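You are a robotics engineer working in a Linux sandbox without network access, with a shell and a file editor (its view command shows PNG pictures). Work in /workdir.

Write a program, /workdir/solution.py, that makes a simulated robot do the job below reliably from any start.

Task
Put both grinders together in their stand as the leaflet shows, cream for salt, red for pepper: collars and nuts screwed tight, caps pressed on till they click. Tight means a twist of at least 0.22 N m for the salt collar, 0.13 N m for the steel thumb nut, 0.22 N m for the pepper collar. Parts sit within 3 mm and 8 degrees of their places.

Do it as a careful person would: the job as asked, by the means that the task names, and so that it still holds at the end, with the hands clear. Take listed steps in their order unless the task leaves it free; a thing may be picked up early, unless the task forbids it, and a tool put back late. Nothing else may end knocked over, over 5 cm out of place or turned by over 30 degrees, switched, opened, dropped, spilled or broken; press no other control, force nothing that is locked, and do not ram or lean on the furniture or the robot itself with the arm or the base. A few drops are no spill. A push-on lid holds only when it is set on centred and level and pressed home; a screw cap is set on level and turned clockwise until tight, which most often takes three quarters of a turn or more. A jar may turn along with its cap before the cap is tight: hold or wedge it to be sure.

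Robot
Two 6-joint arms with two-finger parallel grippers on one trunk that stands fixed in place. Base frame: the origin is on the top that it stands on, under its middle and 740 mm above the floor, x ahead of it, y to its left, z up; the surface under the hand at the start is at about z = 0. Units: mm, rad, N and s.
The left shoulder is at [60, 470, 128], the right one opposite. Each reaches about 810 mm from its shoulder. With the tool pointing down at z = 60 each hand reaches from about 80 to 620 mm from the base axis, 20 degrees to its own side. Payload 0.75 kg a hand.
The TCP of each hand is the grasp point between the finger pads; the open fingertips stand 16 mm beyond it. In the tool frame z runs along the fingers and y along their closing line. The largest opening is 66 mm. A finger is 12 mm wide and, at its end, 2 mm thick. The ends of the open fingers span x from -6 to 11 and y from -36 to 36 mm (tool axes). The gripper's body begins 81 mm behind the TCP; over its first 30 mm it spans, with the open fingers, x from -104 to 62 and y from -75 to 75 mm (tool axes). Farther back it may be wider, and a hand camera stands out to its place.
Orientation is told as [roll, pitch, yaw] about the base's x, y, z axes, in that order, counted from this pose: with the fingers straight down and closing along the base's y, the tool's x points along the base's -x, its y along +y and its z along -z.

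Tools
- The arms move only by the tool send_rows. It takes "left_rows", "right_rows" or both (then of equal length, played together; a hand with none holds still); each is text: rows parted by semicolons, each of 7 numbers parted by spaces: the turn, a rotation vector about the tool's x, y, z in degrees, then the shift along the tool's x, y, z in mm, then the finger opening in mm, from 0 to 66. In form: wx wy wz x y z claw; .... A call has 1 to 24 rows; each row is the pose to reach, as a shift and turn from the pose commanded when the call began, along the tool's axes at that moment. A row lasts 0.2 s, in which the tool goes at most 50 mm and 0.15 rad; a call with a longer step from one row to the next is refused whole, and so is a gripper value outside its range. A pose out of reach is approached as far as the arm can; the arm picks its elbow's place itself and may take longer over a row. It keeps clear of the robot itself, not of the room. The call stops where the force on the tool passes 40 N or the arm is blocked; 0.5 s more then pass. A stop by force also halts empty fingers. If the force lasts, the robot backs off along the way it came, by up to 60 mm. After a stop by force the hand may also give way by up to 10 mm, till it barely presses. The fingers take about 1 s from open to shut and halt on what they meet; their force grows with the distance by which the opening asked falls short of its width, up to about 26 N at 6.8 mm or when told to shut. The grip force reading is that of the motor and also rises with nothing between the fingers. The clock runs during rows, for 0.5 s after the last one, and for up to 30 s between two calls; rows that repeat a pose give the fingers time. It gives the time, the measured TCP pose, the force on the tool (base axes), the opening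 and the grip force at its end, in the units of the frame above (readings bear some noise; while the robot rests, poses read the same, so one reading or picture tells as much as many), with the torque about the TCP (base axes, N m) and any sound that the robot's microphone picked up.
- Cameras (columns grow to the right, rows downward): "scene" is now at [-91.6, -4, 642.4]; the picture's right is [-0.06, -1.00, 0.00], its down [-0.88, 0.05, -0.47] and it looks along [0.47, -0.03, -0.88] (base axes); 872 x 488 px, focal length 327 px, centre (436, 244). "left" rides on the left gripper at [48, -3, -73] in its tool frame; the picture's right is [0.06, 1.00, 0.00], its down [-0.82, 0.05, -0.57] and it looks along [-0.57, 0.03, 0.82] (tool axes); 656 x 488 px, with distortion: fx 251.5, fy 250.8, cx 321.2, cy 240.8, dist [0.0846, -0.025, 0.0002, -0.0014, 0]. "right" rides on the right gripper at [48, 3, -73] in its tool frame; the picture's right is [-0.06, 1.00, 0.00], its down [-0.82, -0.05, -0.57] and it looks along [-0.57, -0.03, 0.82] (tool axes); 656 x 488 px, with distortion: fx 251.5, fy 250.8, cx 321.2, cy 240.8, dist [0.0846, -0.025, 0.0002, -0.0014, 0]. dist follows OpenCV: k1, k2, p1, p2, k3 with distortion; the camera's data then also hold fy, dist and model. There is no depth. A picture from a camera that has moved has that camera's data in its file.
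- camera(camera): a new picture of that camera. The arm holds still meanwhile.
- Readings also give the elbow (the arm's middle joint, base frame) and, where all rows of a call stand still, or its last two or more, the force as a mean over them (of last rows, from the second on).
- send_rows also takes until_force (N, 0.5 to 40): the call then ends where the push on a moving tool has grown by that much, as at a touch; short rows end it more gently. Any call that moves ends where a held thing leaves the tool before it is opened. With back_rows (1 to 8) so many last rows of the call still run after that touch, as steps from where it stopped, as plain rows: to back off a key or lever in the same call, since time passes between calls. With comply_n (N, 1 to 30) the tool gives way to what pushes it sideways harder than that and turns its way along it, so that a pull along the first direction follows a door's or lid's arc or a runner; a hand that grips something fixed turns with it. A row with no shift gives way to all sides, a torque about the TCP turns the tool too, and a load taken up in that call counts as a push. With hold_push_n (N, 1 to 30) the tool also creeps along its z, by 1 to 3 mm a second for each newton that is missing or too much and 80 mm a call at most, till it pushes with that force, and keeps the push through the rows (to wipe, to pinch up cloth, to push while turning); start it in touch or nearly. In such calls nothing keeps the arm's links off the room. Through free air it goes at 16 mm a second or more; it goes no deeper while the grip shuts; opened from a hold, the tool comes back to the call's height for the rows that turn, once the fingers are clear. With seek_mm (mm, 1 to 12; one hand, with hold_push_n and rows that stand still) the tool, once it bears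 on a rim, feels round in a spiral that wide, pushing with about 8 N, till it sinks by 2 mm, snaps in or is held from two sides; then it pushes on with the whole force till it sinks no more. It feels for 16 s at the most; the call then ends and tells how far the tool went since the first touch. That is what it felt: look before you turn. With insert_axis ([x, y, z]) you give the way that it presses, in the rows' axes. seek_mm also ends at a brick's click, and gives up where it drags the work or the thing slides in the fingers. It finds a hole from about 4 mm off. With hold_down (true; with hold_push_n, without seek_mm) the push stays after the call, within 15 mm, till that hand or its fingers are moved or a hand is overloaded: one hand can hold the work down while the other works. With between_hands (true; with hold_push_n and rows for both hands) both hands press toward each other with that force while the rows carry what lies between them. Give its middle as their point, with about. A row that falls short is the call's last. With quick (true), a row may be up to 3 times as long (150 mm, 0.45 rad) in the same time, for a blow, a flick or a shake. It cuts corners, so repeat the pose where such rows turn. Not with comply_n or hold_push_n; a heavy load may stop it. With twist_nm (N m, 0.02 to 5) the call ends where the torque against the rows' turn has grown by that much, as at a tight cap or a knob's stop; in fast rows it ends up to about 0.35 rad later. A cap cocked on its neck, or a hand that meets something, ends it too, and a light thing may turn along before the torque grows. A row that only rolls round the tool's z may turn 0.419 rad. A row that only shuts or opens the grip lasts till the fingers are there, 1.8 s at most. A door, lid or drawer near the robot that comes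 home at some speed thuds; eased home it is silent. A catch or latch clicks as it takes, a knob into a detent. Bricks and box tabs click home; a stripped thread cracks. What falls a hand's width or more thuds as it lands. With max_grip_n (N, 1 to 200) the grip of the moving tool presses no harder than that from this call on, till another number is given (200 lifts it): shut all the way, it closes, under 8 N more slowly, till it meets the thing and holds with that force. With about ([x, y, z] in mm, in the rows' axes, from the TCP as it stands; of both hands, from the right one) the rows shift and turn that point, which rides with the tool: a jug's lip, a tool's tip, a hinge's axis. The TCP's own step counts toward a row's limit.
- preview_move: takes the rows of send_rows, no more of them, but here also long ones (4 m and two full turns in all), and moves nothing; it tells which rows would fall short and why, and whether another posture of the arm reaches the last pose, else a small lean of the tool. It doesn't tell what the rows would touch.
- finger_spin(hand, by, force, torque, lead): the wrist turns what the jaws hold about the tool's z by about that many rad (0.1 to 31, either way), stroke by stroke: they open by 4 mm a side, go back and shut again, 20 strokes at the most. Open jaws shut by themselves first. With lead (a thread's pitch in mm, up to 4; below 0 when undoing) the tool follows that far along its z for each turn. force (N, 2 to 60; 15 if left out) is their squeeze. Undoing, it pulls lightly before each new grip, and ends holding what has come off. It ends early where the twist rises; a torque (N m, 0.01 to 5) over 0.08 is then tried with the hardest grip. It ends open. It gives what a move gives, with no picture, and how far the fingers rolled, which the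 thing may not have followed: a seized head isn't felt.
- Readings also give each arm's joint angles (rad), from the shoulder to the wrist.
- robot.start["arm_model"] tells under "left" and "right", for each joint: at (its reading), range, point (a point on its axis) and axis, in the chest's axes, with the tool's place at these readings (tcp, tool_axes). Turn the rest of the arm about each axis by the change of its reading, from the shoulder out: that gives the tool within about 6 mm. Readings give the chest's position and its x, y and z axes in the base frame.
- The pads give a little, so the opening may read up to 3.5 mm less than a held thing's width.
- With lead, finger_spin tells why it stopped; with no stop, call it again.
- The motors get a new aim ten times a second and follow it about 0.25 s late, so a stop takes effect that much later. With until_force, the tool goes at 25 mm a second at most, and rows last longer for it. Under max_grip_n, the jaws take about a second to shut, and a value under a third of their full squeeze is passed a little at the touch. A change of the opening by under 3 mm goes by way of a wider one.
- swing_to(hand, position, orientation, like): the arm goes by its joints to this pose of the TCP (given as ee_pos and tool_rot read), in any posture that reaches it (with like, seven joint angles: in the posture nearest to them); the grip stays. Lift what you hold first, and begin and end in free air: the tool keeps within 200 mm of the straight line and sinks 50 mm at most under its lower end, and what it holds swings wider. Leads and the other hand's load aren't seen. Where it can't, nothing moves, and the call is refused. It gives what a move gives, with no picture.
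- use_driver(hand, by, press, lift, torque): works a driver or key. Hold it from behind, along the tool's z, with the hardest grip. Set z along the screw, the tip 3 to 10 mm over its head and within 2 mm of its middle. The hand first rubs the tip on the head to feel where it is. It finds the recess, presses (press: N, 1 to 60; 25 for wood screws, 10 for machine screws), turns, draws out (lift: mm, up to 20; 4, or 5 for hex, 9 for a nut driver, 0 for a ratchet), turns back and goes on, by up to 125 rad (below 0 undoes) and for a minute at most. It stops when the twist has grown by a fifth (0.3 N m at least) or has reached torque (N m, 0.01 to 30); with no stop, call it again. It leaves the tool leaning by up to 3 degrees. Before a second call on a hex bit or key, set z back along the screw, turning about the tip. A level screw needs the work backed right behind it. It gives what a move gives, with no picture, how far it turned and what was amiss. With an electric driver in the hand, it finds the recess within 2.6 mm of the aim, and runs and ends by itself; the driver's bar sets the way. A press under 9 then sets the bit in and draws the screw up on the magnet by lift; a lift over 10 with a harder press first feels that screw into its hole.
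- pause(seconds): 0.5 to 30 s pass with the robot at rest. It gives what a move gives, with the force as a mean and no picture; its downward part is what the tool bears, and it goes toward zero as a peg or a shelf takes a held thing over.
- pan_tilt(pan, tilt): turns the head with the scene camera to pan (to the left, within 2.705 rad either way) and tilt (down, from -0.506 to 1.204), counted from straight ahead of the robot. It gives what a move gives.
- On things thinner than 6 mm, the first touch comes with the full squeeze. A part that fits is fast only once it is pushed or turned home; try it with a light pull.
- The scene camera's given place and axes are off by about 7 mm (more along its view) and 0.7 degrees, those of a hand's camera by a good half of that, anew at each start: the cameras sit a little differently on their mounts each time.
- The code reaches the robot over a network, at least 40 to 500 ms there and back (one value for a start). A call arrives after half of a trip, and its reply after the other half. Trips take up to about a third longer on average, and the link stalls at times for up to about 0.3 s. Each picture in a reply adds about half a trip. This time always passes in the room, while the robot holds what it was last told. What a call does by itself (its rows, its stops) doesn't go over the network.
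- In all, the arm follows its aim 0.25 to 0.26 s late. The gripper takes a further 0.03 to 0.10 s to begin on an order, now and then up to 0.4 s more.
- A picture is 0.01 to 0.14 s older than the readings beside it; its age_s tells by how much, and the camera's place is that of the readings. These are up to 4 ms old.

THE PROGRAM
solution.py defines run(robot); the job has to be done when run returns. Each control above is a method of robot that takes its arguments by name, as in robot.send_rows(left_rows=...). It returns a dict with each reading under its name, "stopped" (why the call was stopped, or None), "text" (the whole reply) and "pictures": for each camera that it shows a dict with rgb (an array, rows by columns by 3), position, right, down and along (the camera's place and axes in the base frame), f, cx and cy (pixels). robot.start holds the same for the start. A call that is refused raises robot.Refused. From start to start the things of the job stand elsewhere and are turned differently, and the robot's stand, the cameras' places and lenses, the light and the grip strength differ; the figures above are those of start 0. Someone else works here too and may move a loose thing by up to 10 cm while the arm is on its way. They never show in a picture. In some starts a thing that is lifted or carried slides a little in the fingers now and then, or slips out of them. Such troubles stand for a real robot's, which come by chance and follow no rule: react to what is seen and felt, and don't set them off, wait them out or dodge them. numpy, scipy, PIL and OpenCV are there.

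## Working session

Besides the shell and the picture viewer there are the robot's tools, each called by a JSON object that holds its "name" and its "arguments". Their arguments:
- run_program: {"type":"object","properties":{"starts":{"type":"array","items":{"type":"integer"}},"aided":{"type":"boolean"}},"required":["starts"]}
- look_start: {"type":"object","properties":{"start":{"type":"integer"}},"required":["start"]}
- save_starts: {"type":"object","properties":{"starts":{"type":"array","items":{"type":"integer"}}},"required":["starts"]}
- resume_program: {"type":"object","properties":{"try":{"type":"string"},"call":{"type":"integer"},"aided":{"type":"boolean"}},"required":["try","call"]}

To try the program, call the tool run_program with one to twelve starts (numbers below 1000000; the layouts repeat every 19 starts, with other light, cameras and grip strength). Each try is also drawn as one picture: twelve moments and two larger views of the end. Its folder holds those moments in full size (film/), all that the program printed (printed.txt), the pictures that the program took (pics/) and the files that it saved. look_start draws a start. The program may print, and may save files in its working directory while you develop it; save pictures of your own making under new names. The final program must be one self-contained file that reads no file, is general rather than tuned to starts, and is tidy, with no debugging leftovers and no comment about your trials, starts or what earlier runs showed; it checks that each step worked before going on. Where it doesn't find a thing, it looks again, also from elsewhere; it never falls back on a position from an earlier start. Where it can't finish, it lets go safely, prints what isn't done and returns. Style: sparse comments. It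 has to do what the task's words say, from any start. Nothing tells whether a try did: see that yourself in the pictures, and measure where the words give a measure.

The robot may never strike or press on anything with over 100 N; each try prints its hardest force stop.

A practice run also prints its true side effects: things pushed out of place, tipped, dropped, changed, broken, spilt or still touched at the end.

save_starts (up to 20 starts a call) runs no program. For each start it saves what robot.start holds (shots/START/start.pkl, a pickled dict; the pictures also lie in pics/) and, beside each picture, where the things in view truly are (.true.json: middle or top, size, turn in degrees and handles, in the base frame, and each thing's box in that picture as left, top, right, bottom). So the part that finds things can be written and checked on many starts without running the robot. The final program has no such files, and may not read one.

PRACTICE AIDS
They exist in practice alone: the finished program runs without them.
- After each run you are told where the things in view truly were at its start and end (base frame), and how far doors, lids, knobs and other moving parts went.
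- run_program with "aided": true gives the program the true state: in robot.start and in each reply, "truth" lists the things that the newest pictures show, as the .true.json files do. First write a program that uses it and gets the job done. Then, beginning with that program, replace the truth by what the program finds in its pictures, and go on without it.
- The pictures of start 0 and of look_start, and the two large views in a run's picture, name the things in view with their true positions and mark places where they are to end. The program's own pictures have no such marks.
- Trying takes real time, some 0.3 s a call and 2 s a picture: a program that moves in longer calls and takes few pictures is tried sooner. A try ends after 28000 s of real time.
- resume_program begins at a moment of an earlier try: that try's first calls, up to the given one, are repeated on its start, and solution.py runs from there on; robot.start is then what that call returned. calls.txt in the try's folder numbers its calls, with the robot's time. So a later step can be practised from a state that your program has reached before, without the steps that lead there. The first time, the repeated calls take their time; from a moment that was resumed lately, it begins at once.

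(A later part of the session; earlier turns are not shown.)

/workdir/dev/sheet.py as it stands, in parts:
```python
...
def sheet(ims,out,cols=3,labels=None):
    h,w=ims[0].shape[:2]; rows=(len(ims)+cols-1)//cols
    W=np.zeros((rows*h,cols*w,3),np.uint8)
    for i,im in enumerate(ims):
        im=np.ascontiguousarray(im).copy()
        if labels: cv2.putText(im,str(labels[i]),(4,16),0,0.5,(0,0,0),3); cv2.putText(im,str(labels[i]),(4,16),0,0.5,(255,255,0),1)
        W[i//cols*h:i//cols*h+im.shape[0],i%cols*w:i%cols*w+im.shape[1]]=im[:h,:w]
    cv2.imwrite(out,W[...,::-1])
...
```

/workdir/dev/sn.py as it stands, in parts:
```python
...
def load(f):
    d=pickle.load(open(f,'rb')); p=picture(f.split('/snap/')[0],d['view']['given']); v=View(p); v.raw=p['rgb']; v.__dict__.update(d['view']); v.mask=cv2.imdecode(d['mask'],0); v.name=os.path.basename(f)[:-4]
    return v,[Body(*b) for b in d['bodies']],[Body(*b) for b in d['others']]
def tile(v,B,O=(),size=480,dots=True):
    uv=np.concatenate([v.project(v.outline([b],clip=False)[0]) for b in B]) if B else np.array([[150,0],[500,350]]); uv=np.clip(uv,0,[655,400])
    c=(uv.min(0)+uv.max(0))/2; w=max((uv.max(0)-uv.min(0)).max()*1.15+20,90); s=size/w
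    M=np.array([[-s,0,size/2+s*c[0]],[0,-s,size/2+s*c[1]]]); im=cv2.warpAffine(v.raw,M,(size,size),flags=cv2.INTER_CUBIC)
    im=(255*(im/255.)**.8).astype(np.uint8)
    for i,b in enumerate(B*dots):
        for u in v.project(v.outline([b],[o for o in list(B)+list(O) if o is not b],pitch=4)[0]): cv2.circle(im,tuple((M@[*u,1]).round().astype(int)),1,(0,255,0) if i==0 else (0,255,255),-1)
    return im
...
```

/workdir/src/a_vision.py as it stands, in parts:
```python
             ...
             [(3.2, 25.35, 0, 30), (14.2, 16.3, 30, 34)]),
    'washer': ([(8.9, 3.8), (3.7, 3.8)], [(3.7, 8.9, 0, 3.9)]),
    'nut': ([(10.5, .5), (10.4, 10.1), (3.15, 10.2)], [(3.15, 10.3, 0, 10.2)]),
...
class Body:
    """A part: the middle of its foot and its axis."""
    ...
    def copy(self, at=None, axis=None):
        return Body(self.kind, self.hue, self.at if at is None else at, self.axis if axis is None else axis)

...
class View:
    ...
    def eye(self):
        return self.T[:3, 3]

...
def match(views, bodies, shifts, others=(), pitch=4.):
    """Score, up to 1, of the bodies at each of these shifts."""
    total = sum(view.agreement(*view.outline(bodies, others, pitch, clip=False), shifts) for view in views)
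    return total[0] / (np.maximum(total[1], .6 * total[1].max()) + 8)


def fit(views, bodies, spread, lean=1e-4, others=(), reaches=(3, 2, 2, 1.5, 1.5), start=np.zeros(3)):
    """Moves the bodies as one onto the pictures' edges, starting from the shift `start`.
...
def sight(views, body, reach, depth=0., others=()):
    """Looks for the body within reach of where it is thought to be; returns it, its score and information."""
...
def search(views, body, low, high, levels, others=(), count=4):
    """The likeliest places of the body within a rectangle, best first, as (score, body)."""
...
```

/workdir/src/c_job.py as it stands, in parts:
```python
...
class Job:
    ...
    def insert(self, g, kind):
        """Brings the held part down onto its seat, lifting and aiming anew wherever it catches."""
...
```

View /workdir/pics/a.png

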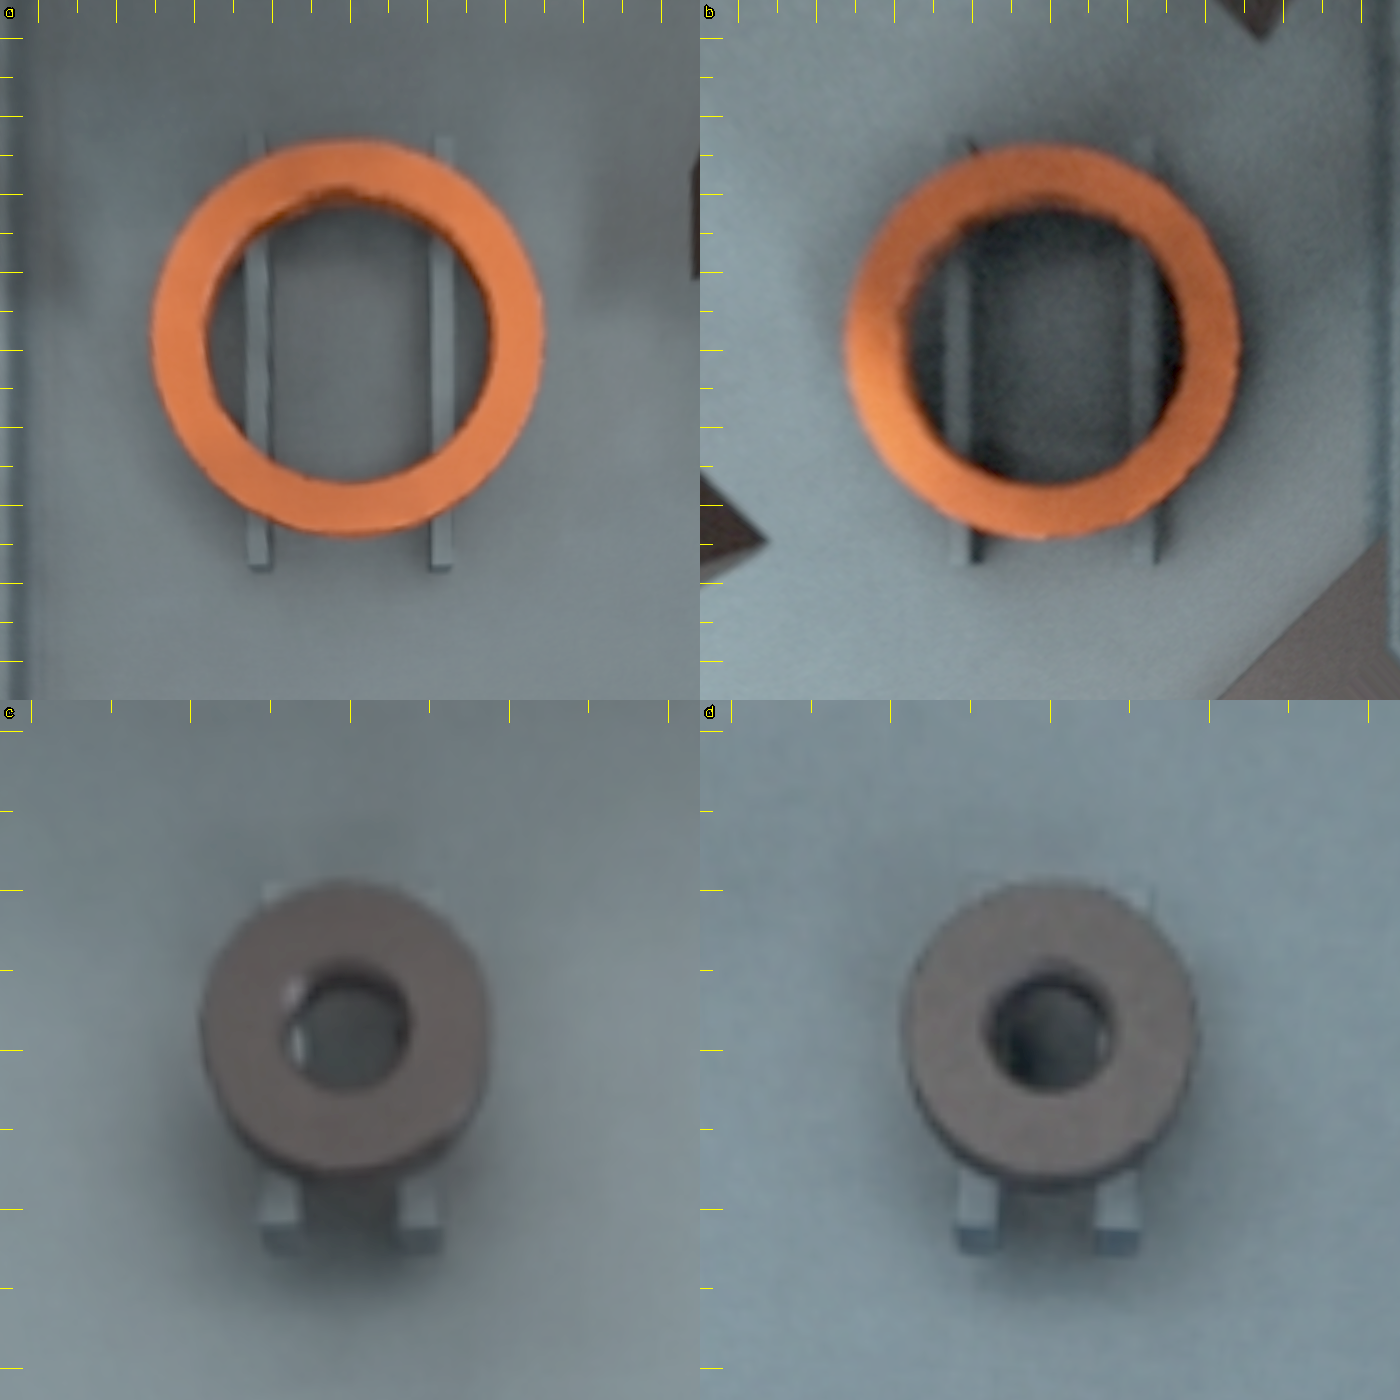

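```bash
cd /workdir && sed -i "s/'washer': (\[(8.9, 3.8), (3.7, 3.8)\]/'washer': ([(8.9, .2), (8.9, 3.8), (3.7, .2), (3.7, 3.8)]/" src/a_vision.py && grep -h "pick .* spring" runs/017_start*/notes.txt | cut -c1-100; grep -E "^[0-9]+ (spring|jar|cone|nut|washer) " runs/01[67]_start*/notes.txt | awk '{k=$2; a[k]=a[k]" "$NF} END{for(k in a) print k,a[k]}'
cat > dev/s1.py <<'E'
import sys,glob; sys.path.insert(0,'/workdir/dev')
from sn import *
import a_vision as A
run='runs/'+sys.argv[1]; side=sys.argv[2]
L=[load(f) for f in sorted(glob.glob(f'{run}/snap/*_{side}_survey.pkl'))]
V=[v for v,_,_ in L if abs(v.eye[1])>130]; O=L[0][1]
b=Body('spring','grey'); lo,hi=((0,20),(350,440)) if side=='l' else ((0,-440),(350,-20))
t=time.time(); F=search(V,b,lo,hi,[4,11],O,count=12); print(time.time()-t)
for s,f in F: print(round(s,2),f.at)
at=[float(x) for x in sys.argv[3:5]]+[4]
s,sc,_=sight(V,b.copy(at),8,1); print('true',s.at,sc,[round(fit([v],[s],(1,1,1))[1],2) for v in V],[match([v],[s],np.zeros((1,3)),pitch=5).round(2) for v in V])
sheet([tile(v,[s],size=350,dots=False) for v in V]+[tile(v,[s],size=350) for v in V],'pics/a.png',len(V),['']*8)
E
python3 dev/s1.py 017_start6 r 42 -196
```

```text
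319 pick salt spring [ 61.1 165.4   4.0] [-0.4 -0.9  0.2] 0.63 yaw -0.00 lean 0.00
227 pick salt spring [ 66.9 158.3   4.0] [-0.1 -1.3  0.2] 0.56 yaw 0.00 lean 0.00
242 pick pepper spring [  54.8 -196.8    4.0] [-1.2  3.9 -0.0] 0.43 yaw 0.00 lean 0.00
236 pick salt spring [ 52.8 167.9   4.0] [0.2 0.6 0.2] 0.63 yaw 0.00 lean 0.00
295 pick salt spring [ 64.5 161.1   4.0] [-0.3 -1.5  0.2] 0.55 yaw 0.00 lean 0.00
246 pick salt spring [ 72.2 158.8   4.0] [-0.2 -1.3 -0.1] 0.50 yaw 0.00 lean 0.00
239 pick pepper spring [  54.2 -186.1    4.0] [-0.1  2.6  0.1] 0.55 yaw -0.00 lean 0.00
219 pick pepper spring [  65.3 -182.3    4.0] [-0.3  0.4  0.1] 0.52 yaw -0.00 lean 0.00
240 pick pepper spring [  53.6 -192.2    4.0] [-1.6  4.3  0.1] 0.58 yaw -0.00 lean 0.00
jar  0.78 0.78 0.65 0.60 0.66 0.69 0.69 0.74 0.70 0.68 0.67 0.77 0.40 0.51 0.78 0.80 0.51 0.60 0.55 0.58 0.65 0.60 0.68 0.70 0.70 0.73 0.61 0.54 0.50 0.50 0.51 0.62 0.63 0.76 0.77
nut  0.69 0.79 0.68 0.75 0.74 0.75 0.68 0.69 0.70 0.65 0.69 0.74 0.76 0.68 0.68 0.79 0.69 0.70 0.71 0.73 0.69 0.72 0.76 0.81 0.72 0.65 0.67 0.72 0.71 0.73 0.68 0.73 0.67 0.67 0.74 0.71
washer  0.69 0.72 0.66 0.65 0.67 0.66 0.70 0.68 0.69 0.64 0.68 0.58 0.60 0.59 0.67 0.69 0.67 0.67 0.63 0.80 0.67 0.66 0.68 0.66 0.72 0.71 0.64 0.60 0.69 0.72 0.69 0.60 0.70 0.66 0.70 0.65
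cone  0.88 0.87 0.89 0.88 0.86 0.89 0.84 0.77 0.87 0.86 0.88 0.88 0.84 0.86 0.88 0.87 0.89 0.87 0.88 0.54 0.89 0.87 0.87 0.90 0.84 0.80 0.89 0.88 0.85 0.89 0.85 0.88 0.89 0.86 0.86 0.85
spring  0.54 0.61 0.57 0.48 0.58 0.54 0.45 0.49 0.57 0.46 0.56 0.59 0.56 0.58 0.60 0.58 0.48 0.58 0.61 0.53 0.55 0.47 0.57 0.50 0.52 0.48 0.56 0.54 0.54 0.54 0.63 0.44 0.57 0.58 0.58 0.71
2.002901077270508
0.49 [101.06 -72.46  10.32]
0.47 [ 98.79 -42.96   5.25]
0.46 [  43.02 -194.99    6.05]
0.44 [ 97.72 -52.38  12.29]
0.42 [104.97 -99.72   3.39]
0.37 [ 103.47 -104.38    8.96]
0.29 [  78.86 -234.28    0.75]
0.22 [ 257.18 -380.05    3.72]
0.21 [  43.21 -276.89    0.55]
0.21 [ 260.04 -263.27   12.77]
0.18 [ 251.72 -375.79    8.51]
0.14 [  44.98 -353.59    5.36]
true [  43.   -194.37    4.16] 0.43530661569075085 [0.0, np.float64(0.47), np.float64(0.36), 0.0] [array([0.]), array([0.33]), array([0.3]), array([0.])]
```

View /workdir/pics/a.png

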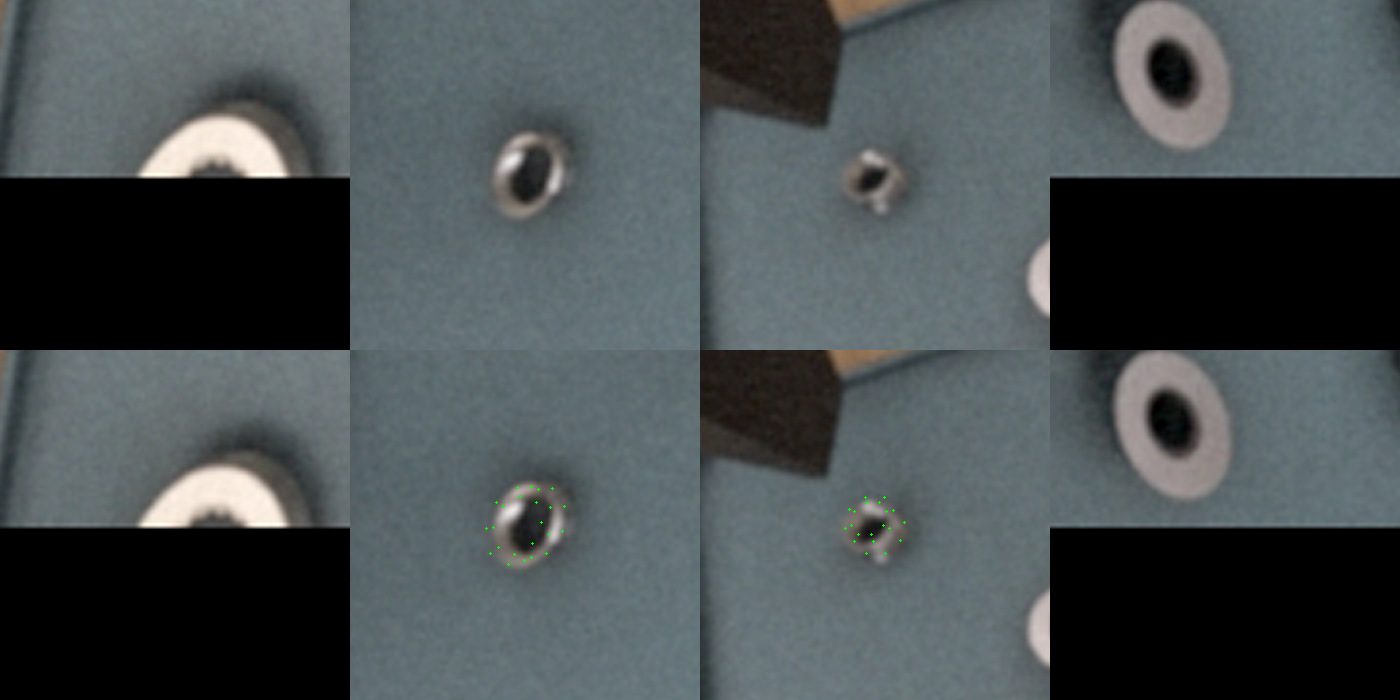

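```bash
cd /workdir; ls; ls dev runs | head -100; wc -l src/*; cat dev/build.sh; cat src/a_vision.py
```

```text
__pycache__
dev
pics
runs
shots
solution.py
src
src_v1
start0
dev:
ba.py
ba2.py
build.sh
ck.py
e1.py
e2.py
e3.py
fing.py
fing2.py
fric.py
geo.py
kin.py
kin2.py
lib0.py
ms.py
poses0.pkl
poses1.pkl
poses2.pkl
res.sh
resume.txt
rib.py
s1.py
sheet.py
sn.py
sp.py
sp2.py
sp3.py
stiff.py
tail.py
tr.py
tv.py
v0.py
w1.py
x1.py
x2.py
x3.py
x4.py
x5.py
x6.py
x7.py

runs:
002_start1
003_start2
004_start9
005_start1
005_start17
005_start9
006_start9
007_start1
007_start17
007_start9
008_start12
008_start2
008_start5
008_start9
009_start5
010_start5
011_start5
012_start5
013_start5
014_start5
015_start5
016_start1
016_start12
016_start17
016_start2
016_start5
016_start9
017_start0
017_start1
017_start10
017_start11
017_start12
017_start17
017_start2
017_start3
017_start4
017_start6
017_start7
017_start8
  381 src/a_vision.py
  259 src/b_arm.py
  511 src/c_job.py
 1151 total
#!/bin/bash
cd /workdir
(echo "import os; os.environ['OPENBLAS_NUM_THREADS']='1'"; cat src/a_vision.py src/b_arm.py src/c_job.py dev/tail.py dev/$1.py) > solution.py
python3 -m py_compile solution.py
"""Assembles the salt and the pepper grinder in their stand, in the leaflet's order.

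Every part is a body of revolution, so it is found and measured by fitting its outline to the
hand cameras' pictures. The same fits calibrate the arms, whose readings are some degrees off.
Units: mm, rad, N. Poses are 4 x 4 matrices in the base frame.
"""
import cv2
import numpy as np
from scipy.optimize import linear_sum_assignment
from scipy.spatial.transform import Rotation

cv2.setNumThreads(1)
X, Y, Z = np.eye(3)
DOWN = np.diag([-1., 1, -1])
norm = np.linalg.norm

# Edge circles (radius, height) and solid tubes (inner radius, outer radius, bottom, top).
SHAPES = {
    'well': ([(32.9, 12), (32.8, 29.5), (26.9, 28), (26.9, 12.3)], [(27, 32.8, 12, 29.5)]),
    'jar': ([(26, .8), (26, 59.5), (16.8, 77.8)], [(0, 26, 0, 59.5), (0, 16.8, 59.5, 78)]),
    'seal': ([(24.4, 3.5), (18.1, 3.3)], [(18.1, 24.4, 0, 3.5)]),
    'collar': ([(25.3, 0), (25.4, 16.2), (20.5, 20.5), (16.3, 20.3), (2.7, 58)],
               [(0, 25.35, 0, 16.2), (16.3, 20.5, 16.2, 20.4), (0, 2.85, 16.2, 60)]),
    'spring': ([(5.6, 1), (5.6, 9), (4.1, 9.5)], [(4.1, 5.7, 0, 9.6)]),
    'ring': ([(14.9, 0), (15, 12.6), (9.1, 12.2)], [(9.1, 15, 0, 12.6)]),
    'cone': ([(8.6, 13.4), (3.8, 13.2)], [(3.8, 8.6, 7, 13.4)]),
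    'head': ([(25.35, 0), (24.7, 30.4), (16.3, 34), (14.2, 34), (3.2, 29.8)],
             [(3.2, 25.35, 0, 30), (14.2, 16.3, 30, 34)]),
    'washer': ([(8.9, .2), (8.9, 3.8), (3.7, .2), (3.7, 3.8)], [(3.7, 8.9, 0, 3.9)]),
    'nut': ([(10.5, .5), (10.4, 10.1), (3.15, 10.2)], [(3.15, 10.3, 0, 10.2)]),
    'cap': ([(20.4, 0), (20.5, 19.7)], [(0, 20.5, 0, 19.7), (0, 18.7, 19.7, 22.3)]),
}
# Hues as log(red / green), log(blue / green), and how far they may stray.
HUES = {'cream': (.08, -.17, .3), 'red': (1., -.15, .5), 'orange': (.8, -.8, .45), 'grey': (.02, 0, .3),
        'wood': (.42, -.4, .33), 'salt': (.2, -.07, .3), 'pepper': (.08, -.1, .35)}

# Given place and axes of each hand's camera in its tool frame.
MOUNTS = {'left': ([48, -3, -73], [[.058, -.8167, -.5742], [.9983, .0475, .0334], [0, -.5751, .8181]]),
          'right': ([48, 3, -72.3], [[-.0608, -.8166, -.574], [.9981, -.0498, -.0349], [0, -.575, .8181]])}
# Corners of a finger in the tool frame, y counted from half the opening; the first two are its tip.
FINGER = np.array([[8.16, .23, 17.52], [-1.79, -.14, 16.47], [-24.4, 6.24, -44.53], [-26, 8, -56], [0, 60, -70],
                   [28, 60, -42], [28, 22, -42], [17.95, 24.97, -34.6]])
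TIP = 17.


def turn(vector):
    return cv2.Rodrigues(np.asarray(vector, float))[0]


def turn_of(R):
    return Rotation.from_matrix(R).as_rotvec()


def onto(a, b):
    """The shortest turn from one direction to another."""
    normal = np.cross(a, b)
    return turn(normal * np.arctan2(norm(normal), a @ b) / max(norm(normal), 1e-9))


def pose(position=(0, 0, 0), R=np.eye(3)):
    T = np.eye(4)
    T[:3, :3], T[:3, 3] = R, position
    return T


def inverse(T):
    return pose(-T[:3, :3].T @ T[:3, 3], T[:3, :3].T)


def apply(T, points):
    return points @ T[:3, :3].T + T[:3, 3]


def gap(T, origin):
    """Shift and turn, in base axes, that lead from origin to T."""
    return np.r_[T[:3, 3] - origin[:3, 3], turn_of(T[:3, :3] @ origin[:3, :3].T)]


def moved(T, step):
    return pose(T[:3, 3] + step[:3], turn(step[3:]) @ T[:3, :3])


def shifted(T, shift):
    return pose(T[:3, 3] + shift, T[:3, :3])


def grid(*axes):
    return np.stack(np.meshgrid(*axes, indexing='ij'), -1).reshape(-1, len(axes)).astype(float)


def span(reach, step):
    n = int(round(reach / step))
    return np.arange(-n, n + 1) * step


class Body:
    """A part: the middle of its foot and its axis."""

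    def __init__(self, kind, hue, at=(0, 0, 0), axis=Z):
        self.kind, self.hue, self.at, self.axis = kind, hue, np.array(at, float), np.array(axis, float)
        self.circles, self.tubes = SHAPES[kind]
        self.radius = max(tube[1] for tube in self.tubes)
        self.height = max(tube[3] for tube in self.tubes)

    def copy(self, at=None, axis=None):
        return Body(self.kind, self.hue, self.at if at is None else at, self.axis if axis is None else axis)

    def carried(self, T):
        return self.copy(apply(T, self.at), T[:3, :3] @ self.axis)

    def point(self, height):
        return self.at + height * self.axis

    def spokes(self, angles):
        u = np.cross(self.axis, X if abs(self.axis[0]) < .9 else Y)
        u /= norm(u)
        return np.outer(np.cos(angles), u) + np.outer(np.sin(angles), np.cross(self.axis, u))


def hidden(points, eye, bodies):
    """Which points a body screens from the eye."""
    out = np.zeros(len(points), bool)
    rays = eye - points
    for body in bodies:
        rel = points - body.at
        z, dz = rel @ body.axis, rays @ body.axis
        dz = np.where(abs(dz) < 1e-6, 1e-6, dz)
        r, dr = rel - np.outer(z, body.axis), rays - np.outer(dz, body.axis)
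        a, b, c = (dr * dr).sum(1) + 1e-9, (r * dr).sum(1), (r * r).sum(1)
        for inner, outer, bottom, top in body.tubes:
            ta, tb = (bottom + .4 - z) / dz, (top - .4 - z) / dz
            t0, t1 = np.maximum(np.minimum(ta, tb), 0), np.minimum(np.maximum(ta, tb), 1)
            near, first, last = ((a * t + 2 * b) * t + c for t in (np.clip(-b / a, t0, t1), t0, t1))
            out |= (t1 > t0) & (near < (outer - .4) ** 2) & (np.maximum(first, last) > (inner and inner + .4) ** 2)
    return out


class View:
    """A picture with the pose of its camera."""

    def __init__(self, picture):
        self.given = pose(picture['position'],
                          Rotation.from_matrix(np.c_[picture['right'], picture['down'], picture['along']]).as_matrix())
        self.T = self.given
        self.focal = np.array([picture['f'], picture.get('fy', picture['f'])])
        self.centre = np.array([picture['cx'], picture['cy']])
        self.lens = picture.get('dist', np.zeros(5))[:4]
        self.image = cv2.GaussianBlur(picture['rgb'], (0, 0), .6)
        self.mask = np.ones(self.image.shape[:2], np.uint8)
        self.mask[5:-5, 5:-5] = 0
        soft = cv2.GaussianBlur(picture['rgb'].astype(np.float32), (0, 0), 1.1)
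        gx, gy = cv2.Sobel(soft, -1, 1, 0, scale=1 / 8), cv2.Sobel(soft, -1, 0, 1, scale=1 / 8)
        xx, yy, xy = (gx * gx).sum(2), (gy * gy).sum(2), (gx * gy).sum(2)
        self.grain = max(float(np.sqrt(np.median(xx + yy))), .6)
        # Direction of the edges as a doubled angle, its length saturating with contrast.
        self.flow = (np.dstack([xx - yy, 2 * xy]) / (xx + yy + (4 * self.grain) ** 2)[..., None] * 127 + 128).astype(np.uint8)

    @property
    def eye(self):
        return self.T[:3, 3]

    def pixels(self, local):
        z = np.maximum(local[..., 2], 1)
        x, y = local[..., 0] / z, local[..., 1] / z
        k1, k2, p1, p2 = self.lens
        rr = np.minimum(x * x + y * y, 2.8)
        bulge = 1 + rr * (k1 + rr * k2)
        return np.stack([x * bulge + 2 * p1 * x * y + p2 * (rr + 2 * x * x),
                         y * bulge + 2 * p2 * x * y + p1 * (rr + 2 * y * y)], -1) * self.focal + self.centre

    def project(self, points):
        return self.pixels((points - self.eye) @ self.T[:3, :3])

    def shows(self, uv):
        uv = np.clip(uv, 0, np.array(self.mask.shape[::-1]) - 1).astype(int)
        return self.mask[uv[..., 1], uv[..., 0]] == 0

    def sample(self, uv, image=None):
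        """Values at a two-dimensional array of pixels."""
        image = self.image if image is None else image
        return cv2.remap(image, uv.astype(np.float32), None, cv2.INTER_LINEAR, borderMode=cv2.BORDER_REPLICATE).astype(np.float32)

    def mask_fingers(self, mount, opening):
        cover = np.zeros_like(self.mask)
        for side in (-1, 1):
            corners = (FINGER + Y * opening / 2) * [1, side, 1]
            rim = np.concatenate([np.linspace(a, b, 8) for a, b in zip(corners, np.roll(corners, -1, 0))])
            cv2.fillPoly(cover, [self.pixels(apply(inverse(mount), rim)).round().astype(np.int32)], 1)
        self.mask |= cv2.dilate(cover, np.ones((7, 7), np.uint8))
        self.mask[380:] = 1

    def outline(self, bodies, others=(), pitch=3., clip=True):
        """Visible edge points of the bodies and the edges' directions there."""
        points, tangents = [], []
        for body in bodies:
            sight = self.eye - body.point(body.height / 2)
            density = self.focal[0] / norm(sight) / pitch
            for radius, height in body.circles:
                n = int(np.clip(2 * np.pi * radius * density, 8, 240 / pitch))
                spokes = body.spokes(np.arange(n) * 2 * np.pi / n)
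                points.append(body.point(height) + radius * spokes)
                tangents.append(np.cross(body.axis, spokes))
            aside = sight - (sight @ body.axis) * body.axis
            far = norm(aside)
            for _, radius, bottom, top in body.tubes:
                n = min(int((top - bottom - 2) * density * far / norm(sight)), 20)
                if far > 1.3 * radius and n > 1:
                    for side in (-1, 1):
                        spoke = turn(body.axis * side * np.arccos(radius / far)) @ aside / far
                        points.append(body.at + radius * spoke + np.outer(np.linspace(bottom + 1, top - 1, n), body.axis))
                        tangents.append(np.tile(body.axis, (n, 1)))
        points, tangents = np.concatenate(points), np.concatenate(tangents)
        keep = ~hidden(points, self.eye, [*bodies, *others])
        if clip:
            keep &= self.shows(self.project(points))
        return points[keep], tangents[keep]

    def normals(self, points, tangents):
        uv = self.project(points)
        along = self.project(points + .05 * tangents) - uv
        along /= norm(along, axis=1)[:, None] + 1e-9
        return uv, along, along[:, ::-1] * [1, -1]

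    def agreement(self, points, tangents, shifts):
        """For each shift of the points: how well the picture's edges follow them, and how many show."""
        if not len(points):
            return np.zeros((2, len(shifts)))
        nx, ny = self.normals(points, tangents)[2].T
        R = self.T[:3, :3]
        uv = self.pixels(((points - self.eye) @ R).astype(np.float32) + (shifts @ R).astype(np.float32)[:, None])
        flow, seen = (self.sample(uv, self.flow) - 127.5) / 127, self.shows(uv)
        return np.array([((flow[..., 0] * (nx * nx - ny * ny) + flow[..., 1] * 2 * nx * ny) * seen).sum(1), seen.sum(1)])

    def edges(self, points, tangents, reach):
        """Pixels from each point to the edge beside it, that edge's weight, and pixels per mm."""
        uv, along, across = self.normals(points, tangents)
        steps = np.arange(-reach - 1.5, reach + 1.6, .5)
        line = uv[:, None] + steps[:, None] * across[:, None]
        profile = sum(self.sample(line + k * along[:, None]) for k in (-1.2, 0, 1.2)) / 3
        slope, steps = norm(profile[:, 4:] - profile[:, :-4], axis=2) / 2, steps[2:-2]
        peaks = (slope[:, 1:-1] >= slope[:, :-2]) & (slope[:, 1:-1] > slope[:, 2:])
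        k = np.argmax(peaks * np.sqrt(slope[:, 1:-1]) * np.exp(-(steps[1:-1] / reach) ** 2), 1) + 1
        a, b, c = (slope[np.arange(len(k)), k + i] for i in (-1, 0, 1))
        offset = steps[k] + np.clip(.25 * (a - c) / np.minimum(a - 2 * b + c, -1e-6), -.5, .5)
        rate = np.stack([((self.project(points + .05 * e) - uv) * across).sum(1) / .05 for e in (X, Y, Z)], 1)
        return offset, np.clip(b / self.grain / 6 - .2, 0, 1) * peaks.any(1), rate

    def colour(self, body):
        """Median colour of the body's widest upper face, or None where it is out of sight."""
        inner, outer, _, top = max(body.tubes, key=lambda tube: tube[1])
        inner = max([inner] + [tube[1] for tube in body.tubes if tube[3] > top and tube[1] < outer - 3])
        spokes = body.spokes(np.arange(24) * np.pi / 12)
        uv = self.project(body.point(top) + (inner + outer) / 2 * spokes)
        uv = uv[self.shows(uv)]
        return np.median(self.sample(uv[None])[0], 0) + 4 if len(uv) > 3 else None


def off_colour(views, body):
    """0 where the body shows its own hue, growing with the difference."""
    colours = [c for c in (view.colour(body) for view in views) if c is not None]
    if not colours:
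        return 1.
    r, g, b = np.median(colours, 0)
    red, blue, slack = HUES[body.hue]
    return max(np.hypot(np.log(r / g) - red, np.log(b / g) - blue) / slack - 1, 0)


def match(views, bodies, shifts, others=(), pitch=4.):
    """Score, up to 1, of the bodies at each of these shifts."""
    total = sum(view.agreement(*view.outline(bodies, others, pitch, clip=False), shifts) for view in views)
    return total[0] / (np.maximum(total[1], .6 * total[1].max()) + 8)


def fit(views, bodies, spread, lean=1e-4, others=(), reaches=(3, 2, 2, 1.5, 1.5), start=np.zeros(3)):
    """Moves the bodies as one onto the pictures' edges, starting from the shift `start`.

    spread (mm, three values or a covariance) and lean (rad) tell how far they may be off.
    Returns the new bodies, the share of their outline that was found, and the information on the shift.
    """
    prior = np.eye(6) / lean ** 2
    prior[:3, :3] = np.linalg.inv(spread) if np.ndim(spread) == 2 else np.diag(1. / np.square(spread))
    pivot = bodies[0].point(bodies[0].height / 2)
    state, found, H = np.r_[start, 0, 0, 0.], 0., np.zeros((6, 6))

    def placed():
        T = moved(pose(pivot), state) @ pose(-pivot)
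        return [body.carried(T) for body in bodies]

    for reach in reaches:
        rows = []
        for view in views:
            points, tangents = view.outline(placed(), others)
            if len(points):
                offset, weight, rate = view.edges(points, tangents, reach)
                rows.append(np.c_[offset, weight, rate, np.cross(points - pivot - state[:3], rate)])
        if not rows:
            return bodies, 0., H[:3, :3]
        rows = np.concatenate(rows)
        offset, weight, A, step = rows[:, 0], rows[:, 1], rows[:, 2:], np.zeros(6)
        for _ in range(3):
            w = weight / (1 + ((offset - A @ step) / (reach / 3)) ** 2)
            H = A.T @ (A * w[:, None])
            step = np.linalg.solve(H + prior, A.T @ (w * offset) - prior @ state)
        state = state + step
        found = (weight * np.exp(-.5 * ((offset - A @ step) / .7) ** 2)).sum() / (len(rows) + 6)
    return placed(), found, H[:3, :3]


def sight(views, body, reach, depth=0., others=()):
    """Looks for the body within reach of where it is thought to be; returns it, its score and information."""
    step = float(np.clip(reach / 10, 1, 2))
    shifts = grid(span(reach, step), span(reach, step), [-depth, 0, depth] if depth > 3 else [0])
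    start = shifts[np.argmax(match(views, [body], shifts, others))]
    (body,), score, information = fit(views, [body], (reach, reach, max(depth, .2)), others=others, start=start)
    return body, score - off_colour(views, body), information


def search(views, body, low, high, levels, others=(), count=4):
    """The likeliest places of the body within a rectangle, best first, as (score, body)."""
    step = 1.5 if body.radius < 12 else 2.5
    shifts = grid(span(21, step), span(21, step), [0])
    peaks = []
    for at in grid(*(np.arange(a + 20, b + 20, 42) for a, b in zip(low, high)), levels):
        near = [view for view in views if view.shows(view.project(at + grid([-20, 20], [-20, 20], [0]))).any()]
        if near:
            scores = match(near, [body.copy(at)], shifts, pitch=5)
            peak = body.copy(at + shifts[scores.argmax()])
            if all(norm((peak.at - other.at)[:2]) > .8 * (body.radius + other.radius) for other in others):
                peaks.append((scores.max() - off_colour(near, peak), peak))
    found = []
    for _, peak in sorted(peaks, key=lambda item: -item[0]):
        if all(norm((peak.at - other.at)[:2]) > body.radius for _, other in found):
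            (peak,), score, _ = fit(views, [peak], (3, 3, 8), others=others)
            found.append((score - off_colour(views, peak), peak))
            if len(found) == count:
                break
    return sorted(found, key=lambda item: -item[0])


def find_mount(view, mount, opening):
    """The camera's true pose in the tool frame, from the edges of the fingers in its picture."""
    points, tangents, dark = [], [], []
    for side in (-1, 1):
        corners = (FINGER + Y * opening / 2) * [1, side, 1]
        for a, b, shares in ((0, 1, np.linspace(.2, .8, 8)), (1, 2, np.linspace(.05, .9, 30)), (0, 7, np.linspace(.05, .85, 20))):
            edge = corners[b] - corners[a]
            points += [corners[a] + share * edge for share in shares]
            tangents += [edge / norm(edge)] * len(shares)
            dark += [side if b == 7 else -side] * len(shares)
    points, tangents = np.array(points), np.array(tangents)
    view.T = mount
    light, across = np.log(view.image.sum(2, dtype=np.float32) + 30), 1.5 * view.normals(points, tangents)[2]
    shifts = grid(span(9, .75), span(9, .75), span(10.5, .75))
    uv = view.project(points - shifts[:, None])
    contrast = (view.sample(uv + across, light) - view.sample(uv - across, light)) * dark
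    state = np.r_[shifts[np.clip(contrast, -.3, .3).mean(1).argmax()], 0, 0, 0]
    prior = np.diag([1 / 3 ** 2] * 3 + [1 / .004 ** 2] * 3)
    for reach in (3, 2, 2, 1.5, 1.5):
        view.T = moved(mount, state)
        offset, weight, rate = view.edges(points, tangents, reach)
        A = -np.c_[rate, np.cross(points - view.eye, rate)]
        w = 4 * weight / (1 + (4 * offset / reach) ** 2)
        state = state + np.linalg.solve(A.T @ (A * w[:, None]) + prior, A.T @ (w * offset) - prior @ state)
    return moved(mount, state), np.mean((abs(offset) < .8) & (weight > .3))


def identify(views, bodies, low, high, levels, others=(), least=.3):
    """Searches for several bodies at once, so that each place goes to the one that fits it best."""
    places, table = [], {}
    for i, body in enumerate(bodies):
        for score, found in search(views, body, low, high, levels, others):
            j = next((j for j, place in enumerate(places) if norm((place.at - found.at)[:2]) < .8 * (place.radius + found.radius)), len(places))
            if j == len(places):
                places.append(found)
            if score > table.get((i, j), (least,))[0]:
                table[i, j] = score, found
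    gains = np.zeros((len(bodies), len(places)))
    for key, (score, _) in table.items():
        gains[key] = score - least
    chosen = dict(zip(*linear_sum_assignment(gains, maximize=True)))
    return [table.get((i, chosen.get(i)), (0, None)) for i in range(len(bodies))]
```

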